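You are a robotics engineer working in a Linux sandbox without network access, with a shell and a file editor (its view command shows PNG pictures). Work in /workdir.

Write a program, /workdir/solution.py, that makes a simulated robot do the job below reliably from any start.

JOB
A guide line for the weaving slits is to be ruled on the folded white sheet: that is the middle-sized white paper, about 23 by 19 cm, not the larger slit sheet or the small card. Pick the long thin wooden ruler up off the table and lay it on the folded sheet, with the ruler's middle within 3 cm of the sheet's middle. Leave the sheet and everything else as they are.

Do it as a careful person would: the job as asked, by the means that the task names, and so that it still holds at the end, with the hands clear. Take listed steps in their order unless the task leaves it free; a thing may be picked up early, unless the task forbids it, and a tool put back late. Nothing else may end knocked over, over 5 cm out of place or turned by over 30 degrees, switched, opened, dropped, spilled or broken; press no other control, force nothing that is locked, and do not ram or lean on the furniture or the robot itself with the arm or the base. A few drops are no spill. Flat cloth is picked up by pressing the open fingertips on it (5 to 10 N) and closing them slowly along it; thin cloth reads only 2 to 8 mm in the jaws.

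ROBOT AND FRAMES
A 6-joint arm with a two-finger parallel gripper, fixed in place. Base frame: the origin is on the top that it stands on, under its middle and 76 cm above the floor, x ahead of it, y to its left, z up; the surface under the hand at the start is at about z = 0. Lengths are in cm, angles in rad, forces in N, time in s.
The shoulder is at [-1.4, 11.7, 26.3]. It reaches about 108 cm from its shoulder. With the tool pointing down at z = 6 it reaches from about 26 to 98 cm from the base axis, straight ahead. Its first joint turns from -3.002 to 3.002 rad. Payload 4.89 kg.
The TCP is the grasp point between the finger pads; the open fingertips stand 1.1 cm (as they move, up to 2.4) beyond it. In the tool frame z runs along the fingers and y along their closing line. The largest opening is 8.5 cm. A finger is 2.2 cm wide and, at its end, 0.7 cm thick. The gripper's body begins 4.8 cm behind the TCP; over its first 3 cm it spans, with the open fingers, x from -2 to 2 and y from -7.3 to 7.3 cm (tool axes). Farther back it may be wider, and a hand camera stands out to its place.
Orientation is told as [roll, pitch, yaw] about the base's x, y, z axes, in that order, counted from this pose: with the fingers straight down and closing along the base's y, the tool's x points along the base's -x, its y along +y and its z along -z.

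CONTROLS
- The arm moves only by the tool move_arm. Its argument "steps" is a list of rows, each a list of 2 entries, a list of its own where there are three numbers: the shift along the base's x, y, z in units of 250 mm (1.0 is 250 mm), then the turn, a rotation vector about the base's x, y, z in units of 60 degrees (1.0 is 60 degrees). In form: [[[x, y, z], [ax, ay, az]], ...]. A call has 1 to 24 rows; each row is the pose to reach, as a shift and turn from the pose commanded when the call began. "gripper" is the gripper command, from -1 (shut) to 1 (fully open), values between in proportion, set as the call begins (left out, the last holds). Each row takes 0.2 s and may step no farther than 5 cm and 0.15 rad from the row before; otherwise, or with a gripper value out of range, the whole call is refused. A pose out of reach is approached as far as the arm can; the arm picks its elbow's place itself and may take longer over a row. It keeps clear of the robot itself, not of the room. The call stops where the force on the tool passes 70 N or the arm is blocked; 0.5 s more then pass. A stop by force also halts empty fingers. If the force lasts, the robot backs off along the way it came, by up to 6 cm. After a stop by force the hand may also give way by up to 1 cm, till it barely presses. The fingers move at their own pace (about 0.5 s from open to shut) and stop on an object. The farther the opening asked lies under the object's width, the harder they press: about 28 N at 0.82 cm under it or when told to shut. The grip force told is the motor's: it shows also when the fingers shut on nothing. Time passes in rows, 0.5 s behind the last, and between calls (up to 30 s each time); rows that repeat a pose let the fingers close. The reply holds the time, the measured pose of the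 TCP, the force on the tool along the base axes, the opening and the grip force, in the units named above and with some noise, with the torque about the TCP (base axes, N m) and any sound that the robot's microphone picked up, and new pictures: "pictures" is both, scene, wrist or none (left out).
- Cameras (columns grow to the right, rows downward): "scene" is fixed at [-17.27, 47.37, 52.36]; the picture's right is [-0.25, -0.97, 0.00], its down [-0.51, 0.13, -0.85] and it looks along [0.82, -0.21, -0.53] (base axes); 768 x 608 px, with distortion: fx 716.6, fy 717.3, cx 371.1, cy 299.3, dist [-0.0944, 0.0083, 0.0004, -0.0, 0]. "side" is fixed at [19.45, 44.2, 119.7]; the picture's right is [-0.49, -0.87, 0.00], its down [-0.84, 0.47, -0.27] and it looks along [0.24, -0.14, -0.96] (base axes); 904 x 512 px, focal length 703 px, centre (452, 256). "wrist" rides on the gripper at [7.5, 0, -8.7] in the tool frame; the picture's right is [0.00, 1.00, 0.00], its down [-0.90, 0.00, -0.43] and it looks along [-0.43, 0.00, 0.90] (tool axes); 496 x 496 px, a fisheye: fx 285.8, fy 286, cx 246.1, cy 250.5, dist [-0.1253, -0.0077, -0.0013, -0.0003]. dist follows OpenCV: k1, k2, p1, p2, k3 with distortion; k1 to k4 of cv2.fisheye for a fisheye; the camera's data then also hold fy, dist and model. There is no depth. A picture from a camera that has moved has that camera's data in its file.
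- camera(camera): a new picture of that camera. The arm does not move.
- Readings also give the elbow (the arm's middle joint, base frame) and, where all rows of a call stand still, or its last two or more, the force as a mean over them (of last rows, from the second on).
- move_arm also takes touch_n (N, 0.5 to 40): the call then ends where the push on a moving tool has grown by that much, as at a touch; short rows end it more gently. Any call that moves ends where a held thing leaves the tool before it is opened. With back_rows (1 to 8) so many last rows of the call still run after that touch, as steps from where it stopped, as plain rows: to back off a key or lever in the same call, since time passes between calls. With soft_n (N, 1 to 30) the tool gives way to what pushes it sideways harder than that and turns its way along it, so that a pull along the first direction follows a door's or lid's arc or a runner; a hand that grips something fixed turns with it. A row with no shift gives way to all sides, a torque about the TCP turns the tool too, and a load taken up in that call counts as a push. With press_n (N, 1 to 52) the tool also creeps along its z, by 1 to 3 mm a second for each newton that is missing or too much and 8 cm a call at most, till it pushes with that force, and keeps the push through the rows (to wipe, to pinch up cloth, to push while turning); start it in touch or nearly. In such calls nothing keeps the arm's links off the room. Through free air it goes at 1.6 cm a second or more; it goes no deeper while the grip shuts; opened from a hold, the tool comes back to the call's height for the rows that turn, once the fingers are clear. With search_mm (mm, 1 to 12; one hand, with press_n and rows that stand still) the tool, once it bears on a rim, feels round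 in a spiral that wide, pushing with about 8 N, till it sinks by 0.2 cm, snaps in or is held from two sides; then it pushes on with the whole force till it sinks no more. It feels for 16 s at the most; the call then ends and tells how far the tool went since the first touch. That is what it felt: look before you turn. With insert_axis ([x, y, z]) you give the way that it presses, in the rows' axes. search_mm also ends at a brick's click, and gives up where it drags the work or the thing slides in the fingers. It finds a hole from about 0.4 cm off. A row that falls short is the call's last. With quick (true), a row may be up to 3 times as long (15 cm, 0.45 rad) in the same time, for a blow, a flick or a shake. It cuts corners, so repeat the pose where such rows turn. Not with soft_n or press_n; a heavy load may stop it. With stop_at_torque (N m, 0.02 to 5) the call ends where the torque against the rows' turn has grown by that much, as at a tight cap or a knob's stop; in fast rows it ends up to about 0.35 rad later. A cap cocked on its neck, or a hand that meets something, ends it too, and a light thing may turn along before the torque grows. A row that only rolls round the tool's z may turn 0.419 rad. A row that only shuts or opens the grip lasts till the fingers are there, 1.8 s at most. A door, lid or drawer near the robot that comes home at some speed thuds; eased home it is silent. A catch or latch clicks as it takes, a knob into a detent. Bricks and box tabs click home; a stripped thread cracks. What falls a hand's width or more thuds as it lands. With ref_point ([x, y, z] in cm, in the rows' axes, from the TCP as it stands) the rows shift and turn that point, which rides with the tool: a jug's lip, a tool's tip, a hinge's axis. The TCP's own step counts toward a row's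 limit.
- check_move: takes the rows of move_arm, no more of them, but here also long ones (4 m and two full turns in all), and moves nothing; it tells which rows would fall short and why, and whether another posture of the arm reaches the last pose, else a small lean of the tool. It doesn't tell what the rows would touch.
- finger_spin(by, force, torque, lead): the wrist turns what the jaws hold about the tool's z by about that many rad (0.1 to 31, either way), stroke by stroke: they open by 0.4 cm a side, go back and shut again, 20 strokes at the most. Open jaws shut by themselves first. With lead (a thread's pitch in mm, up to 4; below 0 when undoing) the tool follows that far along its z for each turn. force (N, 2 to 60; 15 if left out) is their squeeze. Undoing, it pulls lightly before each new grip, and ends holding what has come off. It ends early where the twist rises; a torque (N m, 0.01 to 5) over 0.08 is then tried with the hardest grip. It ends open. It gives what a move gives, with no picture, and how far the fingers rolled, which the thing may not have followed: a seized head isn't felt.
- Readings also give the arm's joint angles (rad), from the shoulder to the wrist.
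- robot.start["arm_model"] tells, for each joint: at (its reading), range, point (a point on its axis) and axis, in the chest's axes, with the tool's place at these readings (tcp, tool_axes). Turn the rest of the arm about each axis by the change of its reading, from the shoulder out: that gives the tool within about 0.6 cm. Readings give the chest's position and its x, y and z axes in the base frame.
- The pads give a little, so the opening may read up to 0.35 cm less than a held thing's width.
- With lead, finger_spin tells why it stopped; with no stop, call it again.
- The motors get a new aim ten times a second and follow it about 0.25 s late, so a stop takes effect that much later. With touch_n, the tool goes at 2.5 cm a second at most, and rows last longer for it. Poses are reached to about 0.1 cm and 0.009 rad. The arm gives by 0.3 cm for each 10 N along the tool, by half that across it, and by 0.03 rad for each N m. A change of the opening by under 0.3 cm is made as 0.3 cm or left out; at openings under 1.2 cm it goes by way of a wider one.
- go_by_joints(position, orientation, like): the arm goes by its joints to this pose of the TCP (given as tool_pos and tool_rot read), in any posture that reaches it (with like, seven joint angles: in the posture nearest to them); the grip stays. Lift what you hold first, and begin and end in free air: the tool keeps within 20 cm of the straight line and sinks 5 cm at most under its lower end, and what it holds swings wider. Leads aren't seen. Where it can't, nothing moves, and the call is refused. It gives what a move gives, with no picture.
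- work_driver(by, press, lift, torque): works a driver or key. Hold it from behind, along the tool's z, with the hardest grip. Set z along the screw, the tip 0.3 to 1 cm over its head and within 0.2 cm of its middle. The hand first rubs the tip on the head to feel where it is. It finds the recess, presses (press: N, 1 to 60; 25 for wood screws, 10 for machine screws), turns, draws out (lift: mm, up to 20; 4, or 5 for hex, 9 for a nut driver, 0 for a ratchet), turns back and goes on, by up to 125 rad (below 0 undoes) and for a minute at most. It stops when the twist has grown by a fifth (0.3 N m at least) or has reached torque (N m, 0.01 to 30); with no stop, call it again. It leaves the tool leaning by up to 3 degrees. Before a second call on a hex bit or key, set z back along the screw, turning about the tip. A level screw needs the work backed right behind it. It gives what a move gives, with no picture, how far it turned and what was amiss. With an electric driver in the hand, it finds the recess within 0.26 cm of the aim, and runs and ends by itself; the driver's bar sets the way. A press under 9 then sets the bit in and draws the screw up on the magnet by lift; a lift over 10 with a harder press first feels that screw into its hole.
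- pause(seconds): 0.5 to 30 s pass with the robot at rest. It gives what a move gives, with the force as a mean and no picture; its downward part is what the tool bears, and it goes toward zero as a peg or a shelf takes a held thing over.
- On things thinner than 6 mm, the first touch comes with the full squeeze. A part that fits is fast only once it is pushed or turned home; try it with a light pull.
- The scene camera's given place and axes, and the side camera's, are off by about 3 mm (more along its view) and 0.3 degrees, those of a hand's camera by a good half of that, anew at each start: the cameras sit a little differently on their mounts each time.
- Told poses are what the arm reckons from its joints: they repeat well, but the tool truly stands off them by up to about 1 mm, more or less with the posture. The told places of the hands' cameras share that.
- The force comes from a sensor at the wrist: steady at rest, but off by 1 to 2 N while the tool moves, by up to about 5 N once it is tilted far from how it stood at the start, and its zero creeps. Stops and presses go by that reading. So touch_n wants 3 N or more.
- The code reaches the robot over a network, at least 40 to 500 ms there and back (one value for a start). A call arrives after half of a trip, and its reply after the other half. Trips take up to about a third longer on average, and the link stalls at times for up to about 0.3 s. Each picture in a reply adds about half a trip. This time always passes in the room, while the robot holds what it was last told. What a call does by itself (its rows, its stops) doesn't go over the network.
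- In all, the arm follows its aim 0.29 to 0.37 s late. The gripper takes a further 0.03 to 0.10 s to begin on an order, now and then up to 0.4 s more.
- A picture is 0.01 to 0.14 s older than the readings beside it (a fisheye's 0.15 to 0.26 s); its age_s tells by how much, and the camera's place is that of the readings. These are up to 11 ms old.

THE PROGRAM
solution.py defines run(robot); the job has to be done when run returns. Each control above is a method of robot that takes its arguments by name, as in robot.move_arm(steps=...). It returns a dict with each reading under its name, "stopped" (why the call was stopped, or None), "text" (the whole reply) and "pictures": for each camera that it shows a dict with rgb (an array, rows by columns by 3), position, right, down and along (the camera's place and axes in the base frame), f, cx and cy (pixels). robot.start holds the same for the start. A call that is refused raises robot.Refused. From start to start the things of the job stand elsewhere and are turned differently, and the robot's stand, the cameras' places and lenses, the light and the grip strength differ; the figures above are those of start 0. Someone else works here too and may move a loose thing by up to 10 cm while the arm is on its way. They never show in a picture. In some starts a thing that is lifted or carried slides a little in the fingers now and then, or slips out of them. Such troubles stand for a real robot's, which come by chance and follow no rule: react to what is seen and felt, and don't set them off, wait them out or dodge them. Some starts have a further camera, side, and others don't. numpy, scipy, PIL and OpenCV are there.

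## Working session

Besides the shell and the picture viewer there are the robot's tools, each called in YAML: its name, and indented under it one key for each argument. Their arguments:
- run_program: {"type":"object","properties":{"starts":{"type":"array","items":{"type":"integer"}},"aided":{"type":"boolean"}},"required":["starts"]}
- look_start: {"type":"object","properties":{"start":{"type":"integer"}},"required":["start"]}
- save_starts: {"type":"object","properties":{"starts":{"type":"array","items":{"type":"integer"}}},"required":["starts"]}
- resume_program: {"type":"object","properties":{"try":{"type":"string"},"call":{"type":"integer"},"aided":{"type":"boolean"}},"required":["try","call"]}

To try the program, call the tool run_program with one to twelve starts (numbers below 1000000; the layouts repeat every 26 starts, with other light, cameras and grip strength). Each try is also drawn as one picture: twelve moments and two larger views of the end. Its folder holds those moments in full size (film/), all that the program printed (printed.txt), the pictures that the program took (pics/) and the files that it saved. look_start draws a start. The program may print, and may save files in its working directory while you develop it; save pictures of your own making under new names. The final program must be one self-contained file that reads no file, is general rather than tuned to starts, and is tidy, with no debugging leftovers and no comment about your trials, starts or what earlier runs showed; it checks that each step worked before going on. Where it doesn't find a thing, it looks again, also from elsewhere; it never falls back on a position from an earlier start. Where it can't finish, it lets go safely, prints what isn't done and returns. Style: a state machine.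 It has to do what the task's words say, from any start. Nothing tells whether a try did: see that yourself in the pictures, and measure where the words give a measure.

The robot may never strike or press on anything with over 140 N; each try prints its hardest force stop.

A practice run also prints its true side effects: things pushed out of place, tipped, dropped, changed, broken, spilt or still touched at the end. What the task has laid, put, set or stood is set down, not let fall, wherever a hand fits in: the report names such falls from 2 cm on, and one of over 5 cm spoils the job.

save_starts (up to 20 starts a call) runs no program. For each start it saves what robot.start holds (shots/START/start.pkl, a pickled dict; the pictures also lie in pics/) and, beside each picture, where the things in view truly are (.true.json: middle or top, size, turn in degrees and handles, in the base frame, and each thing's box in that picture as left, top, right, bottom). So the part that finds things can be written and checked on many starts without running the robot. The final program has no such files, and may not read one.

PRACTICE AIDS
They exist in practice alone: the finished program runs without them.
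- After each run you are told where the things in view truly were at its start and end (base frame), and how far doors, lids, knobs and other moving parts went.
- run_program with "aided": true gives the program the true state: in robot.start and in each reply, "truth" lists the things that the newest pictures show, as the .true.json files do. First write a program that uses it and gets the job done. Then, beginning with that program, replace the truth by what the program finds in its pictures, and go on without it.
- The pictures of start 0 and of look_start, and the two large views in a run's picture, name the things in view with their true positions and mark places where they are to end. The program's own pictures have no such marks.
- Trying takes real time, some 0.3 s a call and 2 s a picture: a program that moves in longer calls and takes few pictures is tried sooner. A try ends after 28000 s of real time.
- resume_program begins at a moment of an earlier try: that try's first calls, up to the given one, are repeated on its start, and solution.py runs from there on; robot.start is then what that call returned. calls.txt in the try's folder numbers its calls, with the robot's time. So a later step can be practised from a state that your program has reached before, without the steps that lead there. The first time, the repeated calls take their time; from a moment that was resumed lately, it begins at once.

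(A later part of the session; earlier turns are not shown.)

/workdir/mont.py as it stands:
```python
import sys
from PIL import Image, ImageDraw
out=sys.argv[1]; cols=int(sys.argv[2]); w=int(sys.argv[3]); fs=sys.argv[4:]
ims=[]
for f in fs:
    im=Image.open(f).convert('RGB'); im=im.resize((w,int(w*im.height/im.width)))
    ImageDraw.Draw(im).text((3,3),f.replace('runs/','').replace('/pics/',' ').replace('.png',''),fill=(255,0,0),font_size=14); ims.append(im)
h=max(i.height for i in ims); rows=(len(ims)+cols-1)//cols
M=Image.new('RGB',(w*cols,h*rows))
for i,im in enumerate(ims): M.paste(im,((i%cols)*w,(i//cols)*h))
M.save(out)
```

View /workdir/runs/015_start104/film.png

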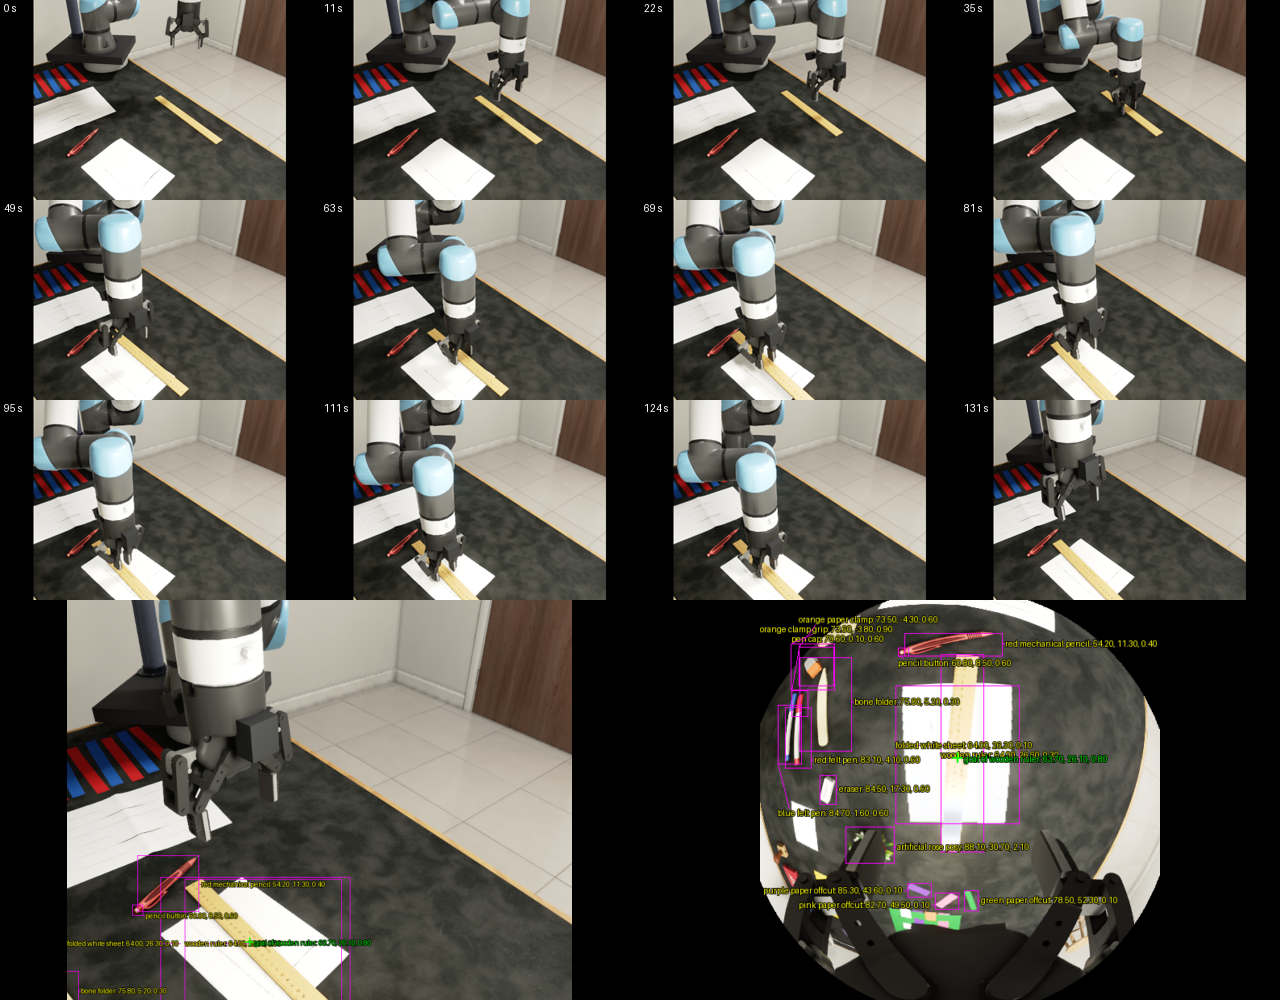

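run_program:
  starts: [117,118,119,120,121,122,123,124,125,126,127,128]

```text
start 117: the program ran to its end; ended at 57 s after 33 calls; force stops 0; side effects: none; picture: runs/016_start117/film.png
truly, at the start (base frame, cm): wooden ruler middle [1.3, 49.3, 0.2], turned -90.0 degrees; folded white sheet middle [26.4, 63.8, 0.2], its own corners [[31.7, 75.1, 0.0], [35.7, 54.8, 0.0], [35.6, 54.6, 0.1], [31.3, 75.2, 0.1]], 52% lying open
truly, at the end (base frame, cm): wooden ruler middle [26.4, 63.3, 0.3], turned -80.0 degrees; folded white sheet middle [26.4, 63.8, 0.1], its own corners [[31.7, 75.1, 0.0], [35.7, 54.8, 0.0], [35.6, 54.6, 0.2], [31.3, 75.2, 0.2]], 52% lying open; red mechanical pencil middle [30.4, 46.3, 0.4], turned 114.0 degrees; pencil button middle [37.0, 49.0, 0.6], slid to -0.0 (shut 0.0, open 0.2); artificial rose posy middle [40.6, 84.0, 2.1], turned -90.0 degrees; eraser middle [47.5, 72.0, 0.6], turned -110.0 degrees; bone folder middle [49.9, 57.3, 0.3], turned -78.0 degrees; purple paper offcut middle [29.5, 91.2, 0.1], its own corners [[27.1, 91.1, 0.1], [31.3, 89.6, 0.2], [31.9, 91.3, 0.2], [27.7, 92.8, 0.1]], 100% lying open; red felt pen middle [55.8, 61.7, 0.6], turned -91.0 degrees; green paper offcut middle [18.5, 92.5, 0.1], its own corners [[16.5, 95.4, 0.1], [19.5, 89.1, 0.2], [20.5, 89.6, 0.2], [17.6, 95.9, 0.1]], 100% lying open; pink paper offcut middle [23.5, 93.5, 0.1], its own corners [[24.1, 96.3, 0.1], [21.3, 91.6, 0.1], [23.0, 90.6, 0.1], [25.7, 95.4, 0.1]], 100% lying open; pen cap middle [56.2, 56.4, 0.6], turned -92.0 degrees; orange clamp grip middle [54.7, 49.4, 0.9], turned to -0.0 degrees (shut 0.0, open 32.0); orange paper clamp middle [55.1, 48.9, 0.6], turned -140.0 degrees; blue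 felt pen middle [58.8, 61.1, 0.6], turned -96.0 degrees; pen cap middle [58.7, 55.8, 0.6], turned -97.0 degrees
truly, parts that move: pencil button slides from 0 (shut) to 2 (open) mm: -0 at the start, -0 to -0 on the way, -0 at the end; middle table drawer slides from 0 (shut) to 320 (open) mm: 0 at the start, 0 to 0 on the way, 0 at the end; orange clamp grip turns from 0 (shut) to 32 (open) degrees: -0 at the start, -0 to -0 on the way, -0 at the end
The ruler may have been moved: looking again.
Done: the ruler lies on the folded sheet, 0.2 cm from its middle.

start 118: the program ran to its end; ended at 47 s after 23 calls; force stops 0; side effects: none; picture: runs/016_start118/film.png
truly, at the start (base frame, cm): wooden ruler middle [26.7, 37.3, 0.2], turned -135.0 degrees; folded white sheet middle [60.3, 22.9, 0.2], its own corners [[72.0, 27.2, 0.0], [60.4, 10.0, 0.0], [60.2, 9.9, 0.1], [71.8, 27.5, 0.1]], 52% lying open; red mechanical pencil middle [50.7, 7.8, 0.4], turned 69.0 degrees; slit weaving sheet middle [37.1, -5.3, 0.1], its own corners [[34.5, 12.7, 0.0], [19.3, -1.8, 0.0], [39.7, -23.3, 0.0], [54.9, -8.8, 0.0]], 100% lying open; bone folder middle [72.3, 1.6, 0.3], turned -123.0 degrees; glue stick cap middle [56.6, -15.5, 7.6], turned -135.0 degrees; teal glue stick middle [56.6, -15.5, 3.6], turned -135.0 degrees; gift tag middle [62.9, -11.3, 0.1], its own corners [[60.8, -6.5, 0.0], [57.7, -11.0, 0.0], [63.6, -15.1, 0.0], [66.7, -10.6, 0.0]], 100% lying open; orange clamp grip middle [70.0, -7.3, 0.9], turned to -0.0 degrees (shut 0.0, open 32.0); orange paper clamp middle [70.0, -7.9, 0.6], turned 175.0 degrees; teal glue stick knob middle [56.6, -15.5, 0.7], turned to -0.0 degrees (shut 0.0, open 540.0); pen cap middle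 [76.1, -3.4, 0.6], turned -137.0 degrees; eraser middle [81.0, 13.8, 0.6], turned -155.0 degrees; red felt pen middle [79.5, 0.6, 0.6], turned -136.0 degrees; pen cap middle [77.4, -5.6, 0.6], turned -142.0 degrees; artificial rose posy middle [84.5, 27.2, 2.1], turned -135.0 degrees
truly, at the end (base frame, cm): wooden ruler middle [60.2, 22.5, 0.3], turned -135.0 degrees; folded white sheet middle [60.3, 22.9, 0.1], its own corners [[72.0, 27.2, 0.0], [60.4, 10.0, 0.0], [60.3, 9.9, 0.2], [71.8, 27.5, 0.2]], 52% lying open; red mechanical pencil middle [50.7, 7.8, 0.4], turned 69.0 degrees; pencil button middle [57.3, 5.0, 0.6], slid to -0.0 (shut 0.0, open 0.2); artificial rose posy middle [84.5, 27.2, 2.1], turned -135.0 degrees; eraser middle [81.0, 13.8, 0.6], turned -155.0 degrees; bone folder middle [72.3, 1.6, 0.3], turned -123.0 degrees; purple paper offcut middle [81.8, 40.1, 0.1], its own corners [[80.0, 41.8, 0.1], [81.9, 37.7, 0.2], [83.5, 38.4, 0.2], [81.6, 42.5, 0.1]], 100% lying open; red felt pen middle [79.5, 0.6, 0.6], turned -136.0 degrees; pen cap middle [76.1, -3.4, 0.6], turned -137.0 degrees; green paper offcut middle [74.9, 48.8, 0.1], its own corners [[75.6, 52.3, 0.1], [73.2, 45.7, 0.2], [74.3, 45.3, 0.2], [76.7, 51.9, 0.1]], 100% lying open; pink paper offcut middle [79.2, 46.0, 0.1], its own corners [[81.6, 47.6, 0.1], [76.3, 46.2, 0.1], [76.8, 44.3, 0.1], [82.1, 45.8, 0.1]], 100% lying open; middle table drawer middle [47.4, 37.5, -10.0], slid to 0.0 (shut 0.0, open 32.0); orange clamp grip middle [70.0, -7.3, 0.9], turned to -0.0 degrees (shut 0.0, open 32.0); orange paper clamp middle [70.0, -7.9, 0.6], turned 175.0 degrees; blue felt pen middle [81.2, -1.9, 0.6], turned -141.0 degrees
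truly, parts that move: orange clamp grip turns from 0 (shut) to 32 (open) degrees: -0 at the start, -0 to -0 on the way, -0 at the end; teal glue stick knob turns from 0 (shut) to 540 (open) degrees: -0 at the start, -0 to -0 on the way, -0 at the end; middle table drawer slides from 0 (shut) to 320 (open) mm: 0 at the start, 0 to 0 on the way, 0 at the end; pencil button slides from 0 (shut) to 2 (open) mm: -0 at the start, -0 to -0 on the way, -0 at the end; right table drawer slides from 0 (shut) to 320 (open) mm: 0 at the start, 0 to 0 on the way, 0 at the end
Done: the ruler lies on the folded sheet, 0.3 cm from its middle.

start 119: the program ran to its end; ended at 84 s after 54 calls; force stops 0; side effects: none; picture: runs/016_start119/film.png
truly, at the start (base frame, cm): wooden ruler middle [14.6, 47.1, 0.2], turned -90.0 degrees; folded white sheet middle [26.4, 53.8, 0.2], its own corners [[31.7, 65.1, 0.0], [35.7, 44.7, 0.0], [35.6, 44.6, 0.1], [31.3, 65.2, 0.1]], 52% lying open; middle table drawer middle [7.0, 55.0, -10.0], slid to 0.0 (shut 0.0, open 32.0)
truly, at the end (base frame, cm): wooden ruler middle [26.3, 54.4, 0.3], turned -80.0 degrees; folded white sheet middle [26.7, 53.9, 0.1], its own corners [[31.9, 65.3, 0.0], [36.0, 44.9, 0.0], [35.9, 44.7, 0.2], [31.6, 65.3, 0.2]], 52% lying open; red mechanical pencil middle [30.4, 36.3, 0.4], turned 114.0 degrees; pencil button middle [37.0, 39.0, 0.6], slid to -0.0 (shut 0.0, open 0.2); artificial rose posy middle [40.6, 74.0, 2.1], turned -90.0 degrees; eraser middle [47.5, 62.0, 0.6], turned -110.0 degrees; bone folder middle [50.0, 47.2, 0.3], turned -78.0 degrees; purple paper offcut middle [29.5, 81.2, 0.1], its own corners [[27.1, 81.1, 0.1], [31.3, 79.6, 0.2], [31.9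, 81.3, 0.2], [27.7, 82.8, 0.1]], 100% lying open; red felt pen middle [55.8, 51.6, 0.6], turned -91.0 degrees; green paper offcut middle [18.5, 82.5, 0.1], its own corners [[16.5, 85.4, 0.1], [19.5, 79.1, 0.2], [20.6, 79.6, 0.2], [17.6, 85.9, 0.1]], 100% lying open; pink paper offcut middle [23.5, 83.5, 0.1], its own corners [[24.1, 86.3, 0.1], [21.3, 81.6, 0.1], [23.0, 80.6, 0.1], [25.7, 85.4, 0.1]], 100% lying open; pen cap middle [56.2, 46.4, 0.6], turned -92.0 degrees; orange clamp grip middle [54.7, 39.4, 0.9], turned to -0.0 degrees (shut 0.0, open 32.0); orange paper clamp middle [55.1, 38.9, 0.6], turned -140.0 degrees; blue felt pen middle [58.8, 51.0, 0.6], turned -96.0 degrees; pen cap middle [58.7, 45.7, 0.6], turned -97.0 degrees
truly, parts that move: middle table drawer slides from 0 (shut) to 320 (open) mm: 0 at the start, 0 to 0 on the way, 0 at the end; pencil button slides from 0 (shut) to 2 (open) mm: -0 at the start, -0 to -0 on the way, -0 at the end; orange clamp grip turns from 0 (shut) to 32 (open) degrees: -0 at the start, -0 to -0 on the way, -0 at the end
The ruler is not in the jaws: looking for it again.
The ruler is not in the jaws: looking for it again.
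Done: the ruler lies on the folded sheet, 0.9 cm from its middle.

start 120: the program ran to its end; ended at 43 s after 23 calls; force stops 0; side effects: none; picture: runs/016_start120/film.png
truly, at the start (base frame, cm): wooden ruler middle [11.5, 57.7, 0.2], turned -90.0 degrees; folded white sheet middle [26.4, 58.8, 0.2], its own corners [[31.7, 70.1, 0.0], [35.7, 49.7, 0.0], [35.6, 49.6, 0.1], [31.3, 70.2, 0.1]], 52% lying open; glue stick cap middle [51.0, 29.0, 7.6], turned -90.0 degrees; pencil button middle [37.0, 44.0, 0.6], slid to -0.0 (shut 0.0, open 0.2); red mechanical pencil middle [30.4, 41.3, 0.4], turned 114.0 degrees; teal glue stick middle [51.0, 29.0, 3.6], turned -90.0 degrees; gift tag middle [52.5, 36.5, 0.1], its own corners [[47.6, 38.4, 0.0], [48.6, 33.0, 0.0], [55.6, 34.2, 0.0], [54.7, 39.7, 0.0]], 100% lying open; orange clamp grip middle [54.7, 44.4, 0.9], turned to -0.0 degrees (shut 0.0, open 32.0); orange paper clamp middle [55.1, 43.9, 0.6], turned -140.0 degrees; bone folder middle [50.0, 52.2, 0.3], turned -78.0 degrees; teal glue stick knob middle [51.0, 29.0, 0.7], turned to -0.0 degrees (shut 0.0, open 540.0); pen cap middle [56.2, 51.4, 0.6], turned -92.0 degrees; pen cap middle [58.7, 50.7, 0.6], turned -97.0 degrees; red felt pen middle [55.8, 56.6, 0.6], turned -91.0 degrees; slit weaving sheet middle [30.0, 22.5, 0.1], its own corners [[15.5, 33.4, 0.0], [14.9, 12.4, 0.0], [44.5, 11.6, 0.0], [45.1, 32.6, 0.0]], 100% lying open; orange colouring pencil middle [68.1, 33.8, 9.0], turned 165.0 degrees
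truly, at the end (base frame, cm): wooden ruler middle [26.3, 59.3, 0.3], turned -80.0 degrees; folded white sheet middle [26.4, 58.8, 0.1], its own corners [[31.7, 70.1, 0.0], [35.7, 49.7, 0.0], [35.6, 49.6, 0.2], [31.4, 70.2, 0.2]], 52% lying open; red mechanical pencil middle [30.4, 41.3, 0.4], turned 114.0 degrees; pencil button middle [37.0, 44.0, 0.6], slid to -0.0 (shut 0.0, open 0.2); artificial rose posy middle [40.6, 79.0, 2.1], turned -90.0 degrees; eraser middle [47.5, 67.0, 0.6], turned -110.0 degrees; bone folder middle [50.0, 52.2, 0.3], turned -78.0 degrees; purple paper offcut middle [29.5, 86.2, 0.1], its own corners [[27.1, 86.1, 0.1], [31.3, 84.6, 0.2], [31.9, 86.3, 0.2], [27.7, 87.8, 0.1]], 100% lying open; red felt pen middle [55.8, 56.6, 0.6], turned -91.0 degrees; green paper offcut middle [18.5, 87.5, 0.1], its own corners [[16.5, 90.4, 0.1], [19.5, 84.1, 0.2], [20.6, 84.6, 0.2], [17.6, 90.9, 0.1]], 100% lying open; pen cap middle [56.2, 51.4, 0.6], turned -92.0 degrees; pink paper offcut middle [23.5, 88.5, 0.1], its own corners [[24.1, 91.3, 0.1], [21.3, 86.6, 0.1], [23.0, 85.6, 0.1], [25.7, 90.4, 0.1]], 100% lying open; orange clamp grip middle [54.7, 44.4, 0.9], turned to -0.0 degrees (shut 0.0, open 32.0); orange paper clamp middle [55.1, 43.9, 0.6], turned -140.0 degrees; blue felt pen middle [58.8, 56.0, 0.6], turned -96.0 degrees; pen cap middle [58.7, 50.7, 0.6], turned -97.0 degrees
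truly, parts that move: pencil button slides from 0 (shut) to 2 (open) mm: -0 at the start, -0 to -0 on the way, -0 at the end; orange clamp grip turns from 0 (shut) to 32 (open) degrees: -0 at the start, -0 to -0 on the way, -0 at the end; teal glue stick knob turns from 0 (shut) to 540 (open) degrees: -0 at the start, -0 to -0 on the way, -0 at the end
Done: the ruler lies on the folded sheet, 0.9 cm from its middle.

start 121: the program ran to its end; ended at 47 s after 23 calls; force stops 0; side effects: none; picture: runs/016_start121/film.png
truly, at the start (base frame, cm): wooden ruler middle [11.7, 82.5, 0.2], turned -90.0 degrees; folded white sheet middle [26.4, 58.8, 0.2], its own corners [[31.7, 70.1, 0.0], [35.7, 49.7, 0.0], [35.6, 49.6, 0.1], [31.3, 70.2, 0.1]], 52% lying open; red mechanical pencil middle [30.4, 41.3, 0.4], turned 114.0 degrees; pencil button middle [37.0, 44.0, 0.6], slid to -0.0 (shut 0.0, open 0.2); glue stick cap middle [51.0, 29.0, 7.6], turned -90.0 degrees; teal glue stick middle [51.0, 29.0, 3.6], turned -90.0 degrees; bone folder middle [50.0, 52.2, 0.3], turned -78.0 degrees; gift tag middle [52.5, 36.5, 0.1], its own corners [[47.6, 38.4, 0.0], [48.6, 33.0, 0.0], [55.6, 34.2, 0.0], [54.7, 39.7, 0.0]], 100% lying open; slit weaving sheet middle [30.0, 22.5, 0.1], its own corners [[15.5, 33.4, 0.0], [14.9, 12.4, 0.0], [44.5, 11.6, 0.0], [45.1, 32.6, 0.0]], 100% lying open; orange clamp grip middle [54.7, 44.4, 0.9], turned to -0.0 degrees (shut 0.0, open 32.0); orange paper clamp middle [55.1, 43.9, 0.6], turned -140.0 degrees; teal glue stick knob middle [51.0, 29.0, 0.7], turned to -0.0 degrees (shut 0.0, open 540.0); pen cap middle [56.2, 51.4, 0.6], turned -92.0 degrees; pen cap middle [58.7, 50.7, 0.6], turned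 -97.0 degrees; red felt pen middle [55.8, 56.6, 0.6], turned -91.0 degrees; eraser middle [47.5, 67.0, 0.6], turned -110.0 degrees
truly, at the end (base frame, cm): wooden ruler middle [26.3, 58.8, 0.3], turned -80.0 degrees; folded white sheet middle [26.4, 58.8, 0.1], its own corners [[31.7, 70.1, 0.0], [35.7, 49.7, 0.0], [35.6, 49.6, 0.2], [31.4, 70.2, 0.2]], 52% lying open; red mechanical pencil middle [30.4, 41.3, 0.4], turned 114.0 degrees; pencil button middle [37.0, 44.0, 0.6], slid to -0.0 (shut 0.0, open 0.2); artificial rose posy middle [40.6, 79.0, 2.1], turned -90.0 degrees; eraser middle [47.5, 67.0, 0.6], turned -110.0 degrees; bone folder middle [50.0, 52.2, 0.3], turned -78.0 degrees; purple paper offcut middle [29.5, 86.2, 0.1], its own corners [[27.1, 86.1, 0.1], [31.3, 84.6, 0.2], [31.9, 86.3, 0.2], [27.7, 87.8, 0.1]], 100% lying open; red felt pen middle [55.8, 56.6, 0.6], turned -91.0 degrees; green paper offcut middle [18.5, 87.5, 0.1], its own corners [[16.5, 90.4, 0.1], [19.5, 84.1, 0.2], [20.6, 84.6, 0.2], [17.6, 90.9, 0.1]], 100% lying open; pink paper offcut middle [23.5, 88.5, 0.1], its own corners [[24.1, 91.3, 0.1], [21.3, 86.6, 0.1], [23.0, 85.6, 0.1], [25.7, 90.4, 0.1]], 100% lying open; pen cap middle [56.2, 51.4, 0.6], turned -92.0 degrees; orange clamp grip middle [54.7, 44.4, 0.9], turned to -0.0 degrees (shut 0.0, open 32.0); orange paper clamp middle [55.1, 43.9, 0.6], turned -140.0 degrees; blue felt pen middle [58.8, 56.0, 0.6], turned -96.0 degrees; pen cap middle [58.7, 50.7, 0.6], turned -97.0 degrees
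truly, parts that move: pencil button slides from 0 (shut) to 2 (open) mm: -0 at the start, -0 to -0 on the way, -0 at the end; orange clamp grip turns from 0 (shut) to 32 (open) degrees: -0 at the start, -0 to -0 on the way, -0 at the end; teal glue stick knob turns from 0 (shut) to 540 (open) degrees: -0 at the start, -0 to -0 on the way, -0 at the end; lamp head turns from 0 (shut) to 45 (open) degrees: 0 at the start, 0 to 0 on the way, 0 at the end
Done: the ruler lies on the folded sheet, 0.4 cm from its middle.

start 122: the program ran to its end; ended at 88 s after 47 calls; force stops 0; side effects: none; picture: runs/016_start122/film.png
truly, at the start (base frame, cm): wooden ruler middle [5.2, 72.3, 0.2], turned -90.0 degrees; folded white sheet middle [26.4, 58.8, 0.2], its own corners [[31.7, 70.1, 0.0], [35.7, 49.7, 0.0], [35.6, 49.6, 0.1], [31.3, 70.2, 0.1]], 52% lying open; glue stick cap middle [51.0, 29.0, 7.6], turned -90.0 degrees; pencil button middle [37.0, 44.0, 0.6], slid to -0.0 (shut 0.0, open 0.2); red mechanical pencil middle [30.4, 41.3, 0.4], turned 114.0 degrees; teal glue stick middle [51.0, 29.0, 3.6], turned -90.0 degrees; orange clamp grip middle [54.7, 44.4, 0.9], turned to -0.0 degrees (shut 0.0, open 32.0); gift tag middle [52.5, 36.5, 0.1], its own corners [[47.6, 38.4, 0.0], [48.6, 33.0, 0.0], [55.6, 34.2, 0.0], [54.7, 39.7, 0.0]], 100% lying open; bone folder middle [50.0, 52.2, 0.3], turned -78.0 degrees; orange paper clamp middle [55.1, 43.9, 0.6], turned -140.0 degrees; teal glue stick knob middle [51.0, 29.0, 0.7], turned to -0.0 degrees (shut 0.0, open 540.0); pen cap middle [56.2, 51.4, 0.6], turned -92.0 degrees; pen cap middle [58.7, 50.7, 0.6], turned -97.0 degrees; red felt pen middle [55.8, 56.6, 0.6], turned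 -91.0 degrees; slit weaving sheet middle [30.0, 22.5, 0.1], its own corners [[15.5, 33.4, 0.0], [14.9, 12.4, 0.0], [44.5, 11.6, 0.0], [45.1, 32.6, 0.0]], 100% lying open; orange colouring pencil middle [68.1, 33.8, 9.0], turned 165.0 degrees
truly, at the end (base frame, cm): wooden ruler middle [26.2, 58.9, 0.3], turned -80.0 degrees; folded white sheet middle [26.4, 58.8, 0.1], its own corners [[31.7, 70.1, 0.0], [35.7, 49.7, 0.0], [35.6, 49.6, 0.2], [31.4, 70.2, 0.2]], 52% lying open; red mechanical pencil middle [30.4, 41.3, 0.4], turned 114.0 degrees; pencil button middle [37.0, 44.0, 0.6], slid to -0.0 (shut 0.0, open 0.2); artificial rose posy middle [40.6, 79.0, 2.1], turned -90.0 degrees; eraser middle [47.5, 67.0, 0.6], turned -110.0 degrees; bone folder middle [50.0, 52.2, 0.3], turned -78.0 degrees; purple paper offcut middle [29.5, 86.2, 0.1], its own corners [[27.1, 86.1, 0.1], [31.3, 84.6, 0.2], [31.9, 86.3, 0.2], [27.7, 87.8, 0.1]], 100% lying open; red felt pen middle [55.8, 56.6, 0.6], turned -91.0 degrees; green paper offcut middle [18.5, 87.5, 0.1], its own corners [[16.5, 90.4, 0.1], [19.5, 84.1, 0.2], [20.6, 84.6, 0.2], [17.6, 90.9, 0.1]], 100% lying open; pink paper offcut middle [23.5, 88.5, 0.1], its own corners [[24.1, 91.3, 0.1], [21.3, 86.6, 0.1], [23.0, 85.6, 0.1], [25.7, 90.4, 0.1]], 100% lying open; middle table drawer middle [7.0, 60.0, -10.0], slid to 0.0 (shut 0.0, open 32.0); pen cap middle [56.2, 51.4, 0.6], turned -92.0 degrees; orange clamp grip middle [54.7, 44.4, 0.9], turned to -0.0 degrees (shut 0.0, open 32.0); orange paper clamp middle [55.1, 43.9, 0.6], turned -140.0 degrees; blue felt pen middle [58.8, 56.0, 0.6], turned -96.0 degrees
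truly, parts that move: pencil button slides from 0 (shut) to 2 (open) mm: -0 at the start, -0 to -0 on the way, -0 at the end; orange clamp grip turns from 0 (shut) to 32 (open) degrees: -0 at the start, -0 to -0 on the way, -0 at the end; teal glue stick knob turns from 0 (shut) to 540 (open) degrees: -0 at the start, -0 to -0 on the way, -0 at the end; middle table drawer slides from 0 (shut) to 320 (open) mm: 0 at the start, 0 to 0 on the way, 0 at the end
The ruler may have been moved: looking again.
The ruler is not in the jaws: looking for it again.
Done: the ruler lies on the folded sheet, 0.5 cm from its middle.

start 123: the program ran to its end; ended at 51 s after 23 calls; force stops 0; side effects: none; picture: runs/016_start123/film.png
truly, at the start (base frame, cm): wooden ruler middle [52.1, 59.5, 0.2], turned -135.0 degrees; folded white sheet middle [60.3, 22.9, 0.2], its own corners [[72.0, 27.2, 0.0], [60.4, 9.9, 0.0], [60.2, 9.9, 0.1], [71.8, 27.5, 0.1]], 52% lying open; red mechanical pencil middle [50.7, 7.8, 0.4], turned 69.0 degrees; pencil button middle [57.3, 5.0, 0.6], slid to -0.0 (shut 0.0, open 0.2); slit weaving sheet middle [37.1, -5.3, 0.1], its own corners [[34.5, 12.7, 0.0], [19.3, -1.8, 0.0], [39.7, -23.3, 0.0], [54.9, -8.8, 0.0]], 100% lying open; bone folder middle [72.3, 1.6, 0.3], turned -123.0 degrees; artificial rose posy middle [84.5, 27.1, 2.1], turned -135.0 degrees; middle table drawer middle [47.4, 37.5, -10.0], slid to 0.0 (shut 0.0, open 32.0); glue stick cap middle [56.6, -15.6, 7.6], turned -135.0 degrees; eraser middle [81.0, 13.8, 0.6], turned -155.0 degrees; orange clamp grip middle [70.0, -7.3, 0.9], turned to -0.0 degrees (shut 0.0, open 32.0); teal glue stick middle [56.6, -15.6, 3.6], turned -135.0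 degrees; gift tag middle [62.9, -11.3, 0.1], its own corners [[60.8, -6.5, 0.0], [57.7, -11.0, 0.0], [63.6, -15.1, 0.0], [66.7, -10.6, 0.0]], 100% lying open; orange paper clamp middle [70.0, -7.9, 0.6], turned 175.0 degrees; pen cap middle [76.1, -3.4, 0.6], turned -137.0 degrees; red felt pen middle [79.5, 0.6, 0.6], turned -136.0 degrees
truly, at the end (base frame, cm): wooden ruler middle [60.2, 22.6, 0.3], turned -134.0 degrees; folded white sheet middle [60.3, 22.9, 0.1], its own corners [[72.0, 27.2, 0.0], [60.4, 9.9, 0.0], [60.3, 9.9, 0.2], [71.8, 27.5, 0.2]], 52% lying open; red mechanical pencil middle [50.7, 7.8, 0.4], turned 69.0 degrees; pencil button middle [57.3, 5.0, 0.6], slid to -0.0 (shut 0.0, open 0.2); artificial rose posy middle [84.5, 27.1, 2.1], turned -135.0 degrees; eraser middle [81.0, 13.8, 0.6], turned -155.0 degrees; bone folder middle [72.3, 1.6, 0.3], turned -123.0 degrees; purple paper offcut middle [81.8, 40.1, 0.1], its own corners [[80.0, 41.7, 0.1], [81.9, 37.7, 0.2], [83.6, 38.4, 0.2], [81.7, 42.5, 0.1]], 100% lying open; red felt pen middle [79.5, 0.6, 0.6], turned -136.0 degrees; pen cap middle [76.1, -3.4, 0.6], turned -137.0 degrees; green paper offcut middle [74.9, 48.8, 0.1], its own corners [[75.6, 52.3, 0.1], [73.2, 45.7, 0.2], [74.4, 45.3, 0.2], [76.7, 51.9, 0.1]], 100% lying open; pink paper offcut middle [79.2, 46.0, 0.1], its own corners [[81.6, 47.6, 0.1], [76.3, 46.1, 0.1], [76.8, 44.3, 0.1], [82.1, 45.7, 0.1]], 100% lying open; middle table drawer middle [47.4, 37.5, -10.0], slid to 0.0 (shut 0.0, open 32.0); orange clamp grip middle [70.0, -7.3, 0.9], turned to -0.0 degrees (shut 0.0, open 32.0); orange paper clamp middle [70.0, -7.9, 0.6], turned 175.0 degrees; blue felt pen middle [81.2, -1.9, 0.6], turned -141.0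 degrees
truly, parts that move: pencil button slides from 0 (shut) to 2 (open) mm: -0 at the start, -0 to -0 on the way, -0 at the end; middle table drawer slides from 0 (shut) to 320 (open) mm: 0 at the start, 0 to 0 on the way, 0 at the end; orange clamp grip turns from 0 (shut) to 32 (open) degrees: -0 at the start, -0 to -0 on the way, -0 at the end; left table drawer slides from 0 (shut) to 320 (open) mm: -0 at the start, -0 to -0 on the way, -0 at the end
Done: the ruler lies on the folded sheet, 0.3 cm from its middle.

start 124: the program ran to its end; ended at 141 s after 82 calls; force stops 0; side effects: none; picture: runs/016_start124/film.png
truly, at the start (base frame, cm): wooden ruler middle [6.6, 50.5, 0.2], turned -90.0 degrees; folded white sheet middle [26.4, 53.8, 0.2], its own corners [[31.7, 65.1, 0.0], [35.7, 44.7, 0.0], [35.6, 44.6, 0.1], [31.3, 65.2, 0.1]], 52% lying open; glue stick cap middle [51.0, 24.0, 7.6], turned -90.0 degrees; teal glue stick middle [51.0, 24.0, 3.6], turned -90.0 degrees; teal glue stick knob middle [51.0, 24.0, 0.7], turned to -0.0 degrees (shut 0.0, open 540.0); gift tag middle [52.5, 31.5, 0.1], its own corners [[47.6, 33.4, 0.0], [48.6, 28.0, 0.0], [55.6, 29.2, 0.0], [54.7, 34.7, 0.0]], 100% lying open; orange colouring pencil middle [68.1, 28.8, 9.0], turned 165.0 degrees; punch lever middle [58.7, 13.0, 4.7], turned to -0.0 degrees (shut 0.0, open 13.0); orange clamp grip middle [54.7, 39.4, 0.9], turned to -0.0 degrees (shut 0.0, open 32.0); orange paper clamp middle [55.1, 38.9, 0.6], turned -140.0 degrees; purple colouring pencil middle [72.1, 25.2, 9.0], turned -70.0 degrees; hole punch middle [59.2, 13.0, 2.2], turned -90.0 degrees; green colouring pencil middle [72.9, 30.3, 9.0], turned 50.0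 degrees; pen pot middle [71.0, 28.0, 4.9], turned -90.0 degrees; pencil button middle [37.0, 39.0, 0.6], slid to -0.0 (shut 0.0, open 0.2); pen cap middle [56.2, 46.4, 0.6], turned -92.0 degrees
truly, at the end (base frame, cm): wooden ruler middle [26.2, 54.4, 0.3], turned -79.0 degrees; folded white sheet middle [26.4, 53.8, 0.1], its own corners [[31.7, 65.1, 0.0], [35.7, 44.7, 0.0], [35.6, 44.6, 0.2], [31.4, 65.2, 0.2]], 52% lying open; red mechanical pencil middle [30.4, 36.3, 0.4], turned 114.0 degrees; pencil button middle [37.0, 39.0, 0.6], slid to -0.0 (shut 0.0, open 0.2); artificial rose posy middle [40.6, 74.0, 2.1], turned -90.0 degrees; eraser middle [47.5, 62.0, 0.6], turned -110.0 degrees; bone folder middle [50.0, 47.2, 0.3], turned -78.0 degrees; purple paper offcut middle [29.5, 81.2, 0.1], its own corners [[27.1, 81.1, 0.1], [31.3, 79.6, 0.2], [31.9, 81.3, 0.2], [27.7, 82.8, 0.1]], 100% lying open; red felt pen middle [55.8, 51.6, 0.6], turned -91.0 degrees; green paper offcut middle [18.5, 82.5, 0.1], its own corners [[16.5, 85.4, 0.1], [19.5, 79.1, 0.2], [20.6, 79.6, 0.2], [17.6, 85.9, 0.1]], 100% lying open; pink paper offcut middle [23.5, 83.5, 0.1], its own corners [[24.1, 86.3, 0.1], [21.3, 81.6, 0.1], [23.0, 80.6, 0.1], [25.7, 85.4, 0.1]], 100% lying open; pen cap middle [56.2, 46.4, 0.6], turned -92.0 degrees; orange clamp grip middle [54.7, 39.4, 0.9], turned to -0.0 degrees (shut 0.0, open 32.0); orange paper clamp middle [55.1, 38.9, 0.6], turned -140.0 degrees; blue felt pen middle [58.8, 51.0, 0.6], turned -96.0 degrees; pen cap middle [58.7, 45.7, 0.6], turned -97.0 degrees
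truly, parts that move: teal glue stick knob turns from 0 (shut) to 540 (open) degrees: -0 at the start, -0 to -0 on the way, -0 at the end; punch lever turns from 0 (shut) to 13 (open) degrees: -0 at the start, -0 to -0 on the way, -0 at the end; orange clamp grip turns from 0 (shut) to 32 (open) degrees: -0 at the start, -0 to -0 on the way, -0 at the end; pencil button slides from 0 (shut) to 2 (open) mm: -0 at the start, -0 to -0 on the way, -0 at the end
The ruler is not in the jaws: looking for it again.
The ruler is not in the jaws: looking for it again.
The ruler is not in the jaws: looking for it again.
The ruler is not in the jaws: looking for it again.
Done: the ruler lies on the folded sheet, 0.9 cm from its middle.

start 125: the program ran to its end; ended at 50 s after 23 calls; force stops 0; side effects: none; picture: runs/016_start125/film.png
truly, at the start (base frame, cm): wooden ruler middle [1.6, 44.5, 0.2], turned -90.0 degrees; folded white sheet middle [26.4, 58.8, 0.2], its own corners [[31.7, 70.1, 0.0], [35.7, 49.7, 0.0], [35.6, 49.6, 0.1], [31.3, 70.2, 0.1]], 52% lying open; glue stick cap middle [51.0, 29.0, 7.6], turned -90.0 degrees; teal glue stick middle [51.0, 29.0, 3.6], turned -90.0 degrees; orange clamp grip middle [54.7, 44.4, 0.9], turned to -0.0 degrees (shut 0.0, open 32.0); gift tag middle [52.5, 36.5, 0.1], its own corners [[47.6, 38.4, 0.0], [48.6, 33.0, 0.0], [55.6, 34.2, 0.0], [54.7, 39.7, 0.0]], 100% lying open; orange paper clamp middle [55.1, 43.9, 0.6], turned -140.0 degrees; pencil button middle [37.0, 44.0, 0.6], slid to -0.0 (shut 0.0, open 0.2); bone folder middle [50.0, 52.2, 0.3], turned -78.0 degrees; teal glue stick knob middle [51.0, 29.0, 0.7], turned to -0.0 degrees (shut 0.0, open 540.0); pen cap middle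 [56.2, 51.4, 0.6], turned -92.0 degrees; pen cap middle [58.7, 50.7, 0.6], turned -97.0 degrees; red mechanical pencil middle [30.4, 41.3, 0.4], turned 114.0 degrees; orange colouring pencil middle [68.1, 33.8, 9.0], turned 165.0 degrees; red felt pen middle [55.8, 56.6, 0.6], turned -91.0 degrees; blue felt pen middle [58.8, 56.0, 0.6], turned -96.0 degrees
truly, at the end (base frame, cm): wooden ruler middle [26.4, 58.9, 0.3], turned -79.0 degrees; folded white sheet middle [26.4, 58.8, 0.1], its own corners [[31.7, 70.1, 0.0], [35.7, 49.7, 0.0], [35.6, 49.6, 0.2], [31.4, 70.2, 0.2]], 52% lying open; red mechanical pencil middle [30.4, 41.3, 0.4], turned 114.0 degrees; pencil button middle [37.0, 44.0, 0.6], slid to -0.0 (shut 0.0, open 0.2); artificial rose posy middle [40.6, 79.0, 2.1], turned -90.0 degrees; eraser middle [47.5, 67.0, 0.6], turned -110.0 degrees; bone folder middle [50.0, 52.2, 0.3], turned -78.0 degrees; purple paper offcut middle [29.5, 86.2, 0.1], its own corners [[27.1, 86.1, 0.1], [31.3, 84.6, 0.2], [31.9, 86.3, 0.2], [27.7, 87.8, 0.1]], 100% lying open; red felt pen middle [55.8, 56.6, 0.6], turned -91.0 degrees; green paper offcut middle [18.5, 87.5, 0.1], its own corners [[16.5, 90.4, 0.1], [19.5, 84.1, 0.2], [20.6, 84.6, 0.2], [17.6, 90.9, 0.1]], 100% lying open; pink paper offcut middle [23.5, 88.5, 0.1], its own corners [[24.1, 91.3, 0.1], [21.3, 86.6, 0.1], [23.0, 85.6, 0.1], [25.7, 90.4, 0.1]], 100% lying open; pen cap middle [56.2, 51.4, 0.6], turned -92.0 degrees; middle table drawer middle [7.0, 60.0, -10.0], slid to 0.0 (shut 0.0, open 32.0); orange clamp grip middle [54.7, 44.4, 0.9], turned to -0.0 degrees (shut 0.0, open 32.0); orange paper clamp middle [55.1, 43.9, 0.6], turned -140.0 degrees; blue felt pen middle [58.8, 56.0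, 0.6], turned -96.0 degrees
truly, parts that move: orange clamp grip turns from 0 (shut) to 32 (open) degrees: -0 at the start, -0 to -0 on the way, -0 at the end; pencil button slides from 0 (shut) to 2 (open) mm: -0 at the start, -0 to -0 on the way, -0 at the end; teal glue stick knob turns from 0 (shut) to 540 (open) degrees: -0 at the start, -0 to -0 on the way, -0 at the end; middle table drawer slides from 0 (shut) to 320 (open) mm: 0 at the start, 0 to 0 on the way, 0 at the end
Done: the ruler lies on the folded sheet, 0.5 cm from its middle.

start 126: the program ran to its end; ended at 70 s after 37 calls; force stops 0; side effects: none; picture: runs/016_start126/film.png
truly, at the start (base frame, cm): wooden ruler middle [9.8, 41.9, 0.2], turned -90.0 degrees; folded white sheet middle [26.4, 58.8, 0.2], its own corners [[31.7, 70.1, 0.0], [35.7, 49.8, 0.0], [35.6, 49.6, 0.1], [31.3, 70.2, 0.1]], 52% lying open; red mechanical pencil middle [30.4, 41.3, 0.4], turned 114.0 degrees; pencil button middle [37.0, 44.0, 0.6], slid to -0.0 (shut 0.0, open 0.2); slit weaving sheet middle [30.0, 22.5, 0.1], its own corners [[15.5, 33.4, 0.0], [14.9, 12.4, 0.0], [44.5, 11.6, 0.0], [45.1, 32.6, 0.0]], 100% lying open; glue stick cap middle [51.0, 29.0, 7.6], turned -90.0 degrees; teal glue stick middle [51.0, 29.0, 3.6], turned -90.0 degrees; bone folder middle [49.9, 52.3, 0.3], turned -78.0 degrees; gift tag middle [52.5, 36.5, 0.1], its own corners [[47.6, 38.4, 0.0], [48.5, 33.0, 0.0], [55.6, 34.3, 0.0], [54.7, 39.7, 0.0]], 100% lying open; teal glue stick knob middle [51.0, 29.0, 0.7], turned to -0.0 degrees (shut 0.0, open 540.0); orange clamp grip middle [54.7, 44.4, 0.9], turned to -0.0 degrees (shut 0.0, open 32.0); orange paper clamp middle [55.1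, 43.9, 0.6], turned -140.0 degrees
truly, at the end (base frame, cm): wooden ruler middle [26.6, 58.8, 0.3], turned -79.0 degrees; folded white sheet middle [26.4, 58.8, 0.1], its own corners [[31.7, 70.1, 0.0], [35.7, 49.7, 0.0], [35.6, 49.6, 0.2], [31.3, 70.2, 0.2]], 52% lying open; red mechanical pencil middle [30.4, 41.3, 0.4], turned 114.0 degrees; pencil button middle [37.0, 44.0, 0.6], slid to -0.0 (shut 0.0, open 0.2); artificial rose posy middle [40.6, 79.0, 2.1], turned -90.0 degrees; eraser middle [47.5, 67.0, 0.6], turned -110.0 degrees; bone folder middle [49.9, 52.3, 0.3], turned -78.0 degrees; purple paper offcut middle [29.5, 86.2, 0.1], its own corners [[27.1, 86.1, 0.1], [31.3, 84.6, 0.2], [31.9, 86.3, 0.2], [27.7, 87.8, 0.1]], 100% lying open; red felt pen middle [55.8, 56.7, 0.6], turned -91.0 degrees; green paper offcut middle [18.5, 87.5, 0.1], its own corners [[16.5, 90.4, 0.1], [19.5, 84.1, 0.2], [20.5, 84.6, 0.2], [17.6, 90.9, 0.1]], 100% lying open; pink paper offcut middle [23.5, 88.5, 0.1], its own corners [[24.1, 91.3, 0.1], [21.3, 86.6, 0.1], [23.0, 85.6, 0.1], [25.7, 90.4, 0.1]], 100% lying open; pen cap middle [56.2, 51.4, 0.6], turned -92.0 degrees; orange clamp grip middle [54.7, 44.4, 0.9], turned to -0.0 degrees (shut 0.0, open 32.0); orange paper clamp middle [55.1, 43.9, 0.6], turned -140.0 degrees; blue felt pen middle [58.8, 56.1, 0.6], turned -96.0 degrees; pen cap middle [58.7, 50.8, 0.6], turned -97.0 degrees
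truly, parts that move: pencil button slides from 0 (shut) to 2 (open) mm: -0 at the start, -0 to -0 on the way, -0 at the end; teal glue stick knob turns from 0 (shut) to 540 (open) degrees: -0 at the start, -0 to -0 on the way, -0 at the end; orange clamp grip turns from 0 (shut) to 32 (open) degrees: -0 at the start, -0 to -0 on the way, -0 at the end; right table drawer slides from 0 (shut) to 320 (open) mm: 0 at the start, 0 to 0 on the way, 0 at the end
The ruler is not in the jaws: looking for it again.
Done: the ruler lies on the folded sheet, 0.4 cm from its middle.

start 127: the program ran to its end; ended at 70 s after 40 calls; force stops 0; side effects: none; picture: runs/016_start127/film.png
truly, at the start (base frame, cm): wooden ruler middle [-0.1, 48.7, 0.2], turned -90.0 degrees; folded white sheet middle [26.4, 53.8, 0.2], its own corners [[31.7, 65.1, 0.0], [35.7, 44.7, 0.0], [35.6, 44.6, 0.1], [31.3, 65.2, 0.1]], 52% lying open; glue stick cap middle [51.0, 24.0, 7.6], turned -90.0 degrees; orange clamp grip middle [54.7, 39.4, 0.9], turned to -0.0 degrees (shut 0.0, open 32.0); orange paper clamp middle [55.1, 38.9, 0.6], turned -140.0 degrees; pen cap middle [56.2, 46.4, 0.6], turned -92.0 degrees; bone folder middle [50.0, 47.2, 0.3], turned -78.0 degrees; gift tag middle [52.5, 31.5, 0.1], its own corners [[47.6, 33.4, 0.0], [48.6, 28.0, 0.0], [55.6, 29.2, 0.0], [54.7, 34.7, 0.0]], 100% lying open; teal glue stick middle [51.0, 24.0, 3.6], turned -90.0 degrees; pen cap middle [58.7, 45.7, 0.6], turned -97.0 degrees; orange colouring pencil middle [68.1, 28.8, 9.0], turned 165.0 degrees; pencil button middle [37.0, 39.0, 0.6], slid to -0.0 (shut 0.0, open 0.2); red felt pen middle [55.8, 51.6, 0.6], turned -91.0 degrees; blue felt pen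 middle [58.8, 51.0, 0.6], turned -96.0 degrees; teal glue stick knob middle [51.0, 24.0, 0.7], turned to -0.0 degrees (shut 0.0, open 540.0); green colouring pencil middle [72.9, 30.3, 9.0], turned 50.0 degrees
truly, at the end (base frame, cm): wooden ruler middle [26.2, 53.8, 0.3], turned -79.0 degrees; folded white sheet middle [26.4, 53.8, 0.1], its own corners [[31.7, 65.1, 0.0], [35.7, 44.7, 0.0], [35.6, 44.6, 0.2], [31.4, 65.2, 0.2]], 52% lying open; red mechanical pencil middle [30.4, 36.3, 0.4], turned 114.0 degrees; pencil button middle [37.0, 39.0, 0.6], slid to -0.0 (shut 0.0, open 0.2); artificial rose posy middle [40.6, 74.0, 2.1], turned -90.0 degrees; eraser middle [47.5, 62.0, 0.6], turned -110.0 degrees; bone folder middle [50.0, 47.2, 0.3], turned -78.0 degrees; purple paper offcut middle [29.5, 81.2, 0.1], its own corners [[27.1, 81.1, 0.1], [31.3, 79.6, 0.2], [31.9, 81.3, 0.2], [27.7, 82.8, 0.1]], 100% lying open; red felt pen middle [55.8, 51.6, 0.6], turned -91.0 degrees; green paper offcut middle [18.5, 82.5, 0.1], its own corners [[16.5, 85.4, 0.1], [19.5, 79.1, 0.2], [20.6, 79.6, 0.2], [17.6, 85.9, 0.1]], 100% lying open; middle table drawer middle [7.0, 55.0, -10.0], slid to 0.0 (shut 0.0, open 32.0); pink paper offcut middle [23.5, 83.5, 0.1], its own corners [[24.1, 86.3, 0.1], [21.3, 81.6, 0.1], [23.0, 80.6, 0.1], [25.7, 85.4, 0.1]], 100% lying open; pen cap middle [56.2, 46.4, 0.6], turned -92.0 degrees; orange clamp grip middle [54.7, 39.4, 0.9], turned to -0.0 degrees (shut 0.0, open 32.0); orange paper clamp middle [55.1, 38.9, 0.6], turned -140.0 degrees; blue felt pen middle [58.8, 51.0, 0.6], turned -96.0 degrees
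truly, parts that move: orange clamp grip turns from 0 (shut) to 32 (open) degrees: -0 at the start, -0 to -0 on the way, -0 at the end; pencil button slides from 0 (shut) to 2 (open) mm: -0 at the start, -0 to -0 on the way, -0 at the end; teal glue stick knob turns from 0 (shut) to 540 (open) degrees: -0 at the start, -0 to -0 on the way, -0 at the end; middle table drawer slides from 0 (shut) to 320 (open) mm: 0 at the start, 0 to 0 on the way, 0 at the end; right table drawer slides from 0 (shut) to 320 (open) mm: 0 at the start, 0 to 0 on the way, 0 at the end
The ruler is not in the jaws: looking for it again.
Done: the ruler lies on the folded sheet, 0.4 cm from its middle.

start 128: the program ran to its end; ended at 44 s after 23 calls; force stops 0; side effects: none; picture: runs/016_start128/film.png
truly, at the start (base frame, cm): wooden ruler middle [-0.4, 49.3, 0.2], turned -90.0 degrees; folded white sheet middle [26.4, 38.8, 0.2], its own corners [[31.7, 50.1, 0.0], [35.7, 29.7, 0.0], [35.6, 29.6, 0.1], [31.3, 50.2, 0.1]], 52% lying open
truly, at the end (base frame, cm): wooden ruler middle [26.1, 39.1, 0.3], turned -80.0 degrees; folded white sheet middle [26.4, 38.8, 0.1], its own corners [[31.7, 50.1, 0.0], [35.7, 29.7, 0.0], [35.6, 29.6, 0.2], [31.3, 50.1, 0.2]], 52% lying open; red mechanical pencil middle [30.4, 21.3, 0.4], turned 114.0 degrees; pencil button middle [37.0, 24.0, 0.6], slid to -0.0 (shut 0.0, open 0.2); artificial rose posy middle [40.6, 59.0, 2.1], turned -90.0 degrees; eraser middle [47.5, 47.0, 0.6], turned -110.0 degrees; bone folder middle [50.0, 32.2, 0.3], turned -78.0 degrees; purple paper offcut middle [29.5, 66.2, 0.1], its own corners [[27.1, 66.1, 0.1], [31.3, 64.6, 0.2], [31.9, 66.3, 0.2], [27.7, 67.8, 0.1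]], 100% lying open; red felt pen middle [55.8, 36.6, 0.6], turned -91.0 degrees; green paper offcut middle [18.5, 67.5, 0.1], its own corners [[16.5, 70.4, 0.1], [19.5, 64.1, 0.2], [20.6, 64.6, 0.2], [17.6, 70.9, 0.1]], 100% lying open; pink paper offcut middle [23.5, 68.5, 0.1], its own corners [[24.1, 71.3, 0.1], [21.3, 66.6, 0.1], [23.0, 65.6, 0.1], [25.7, 70.4, 0.1]], 100% lying open; pen cap middle [56.2, 31.4, 0.6], turned -92.0 degrees; orange clamp grip middle [54.7, 24.4, 0.9], turned to -0.0 degrees (shut 0.0, open 32.0); orange paper clamp middle [55.1, 23.9, 0.6], turned -140.0 degrees; blue felt pen middle [58.8, 36.0, 0.6], turned -96.0 degrees; pen cap middle [58.7, 30.7, 0.6], turned -97.0 degrees
truly, parts that move: pencil button slides from 0 (shut) to 2 (open) mm: -0 at the start, -0 to -0 on the way, -0 at the end; middle table drawer slides from 0 (shut) to 320 (open) mm: 0 at the start, 0 to 0 on the way, 0 at the end; orange clamp grip turns from 0 (shut) to 32 (open) degrees: -0 at the start, -0 to -0 on the way, -0 at the end
Done: the ruler lies on the folded sheet, 0.7 cm from its middle.
```

```bash
cd /workdir && cmp solution.py runs/016_start124/solution.py && cmp solution.py runs/015_start104/solution.py && echo same file; cat runs/016_start124/calls.txt | awk '{printf "%s:%s:%s ", $1,$2,substr($4,1,3)}'; echo; grep -c "not in the jaws" runs/01[56]_*/printed.txt | grep -v ':0'; grep -c "may have been moved" runs/01[56]_*/printed.txt | grep -v ':0' | wc -l; grep -l "anew\|Not done\|sheet is not" runs/01[56]_*/printed.txt
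fs=""; for d in runs/01[56]_*; do fs="$fs $(ls $d/pics/*_wrist.png | tail -1)"; done; python3 mont.py pics/ends.png 6 260 $fs; grep -n -i "start\b.*[0-9]\|trial\|earlier\|DBG\|open(" solution.py; wc -l solution.py
```

```text
same file
1:6.0:mov 2:6.2:cam 3:11.1:mov 4:11.3:cam 5:13.5:mov 6:14.8:mov 7:16.5:mov 8:16.7:cam 9:22.2:mov 10:23.5:mov 11:25.1:mov 12:26.6:mov 13:27.9:mov 14:29.6:mov 15:31.0:mov 16:32.9:mov 17:34.1:mov 18:34.4:cam 19:36.6:mov 20:37.8:mov 21:39.5:mov 22:39.7:cam 23:44.9:mov 24:46.2:mov 25:47.9:mov 26:49.9:mov 27:51.2:mov 28:52.8:mov 29:54.3:mov 30:56.0:mov 31:57.2:mov 32:57.4:cam 33:59.7:mov 34:61.0:mov 35:62.6:mov 36:62.8:cam 37:67.8:mov 38:69.0:mov 39:70.7:mov 40:72.6:mov 41:73.9:mov 42:75.5:mov 43:77.0:mov 44:78.9:mov 45:80.1:mov 46:80.4:cam 47:82.5:mov 48:83.7:mov 49:85.4:mov 50:85.6:cam 51:90.7:mov 52:92.0:mov 53:93.6:mov 54:95.5:mov 55:97.4:mov 56:98.7:mov 57:100.4:mov 58:101.8:mov 59:103.5:mov 60:104.8:mov 61:105.0:cam 62:106.8:mov 63:107.0:cam 64:109.6:mov 65:110.9:mov 66:112.5:mov 67:112.7:cam 68:118.0:mov 69:119.3:mov 70:120.9:mov 71:122.8:mov 72:125.1:mov 73:125.3:cam 74:127.3:mov 75:130.1:mov 76:131.4:mov 77:133.1:mov 78:134.7:mov 79:136.4:mov 80:138.3:mov 81:140.1:mov 82:140.3:cam 
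runs/015_start104/printed.txt:3
runs/015_start106/printed.txt:1
runs/015_start109/printed.txt:1
runs/015_start111/printed.txt:1
runs/015_start112/printed.txt:1
runs/015_start113/printed.txt:1
runs/016_start119/printed.txt:2
runs/016_start122/printed.txt:1
runs/016_start124/printed.txt:4
runs/016_start126/printed.txt:1
runs/016_start127/printed.txt:1
8
291:        self.pivot = np.array(robot.start["arm_model"]["point"][0][:2], float)
348:        length = np.linalg.norm(change[:3] * [1.0, max(start[0], end[0]), 1.0])
717 solution.py
```

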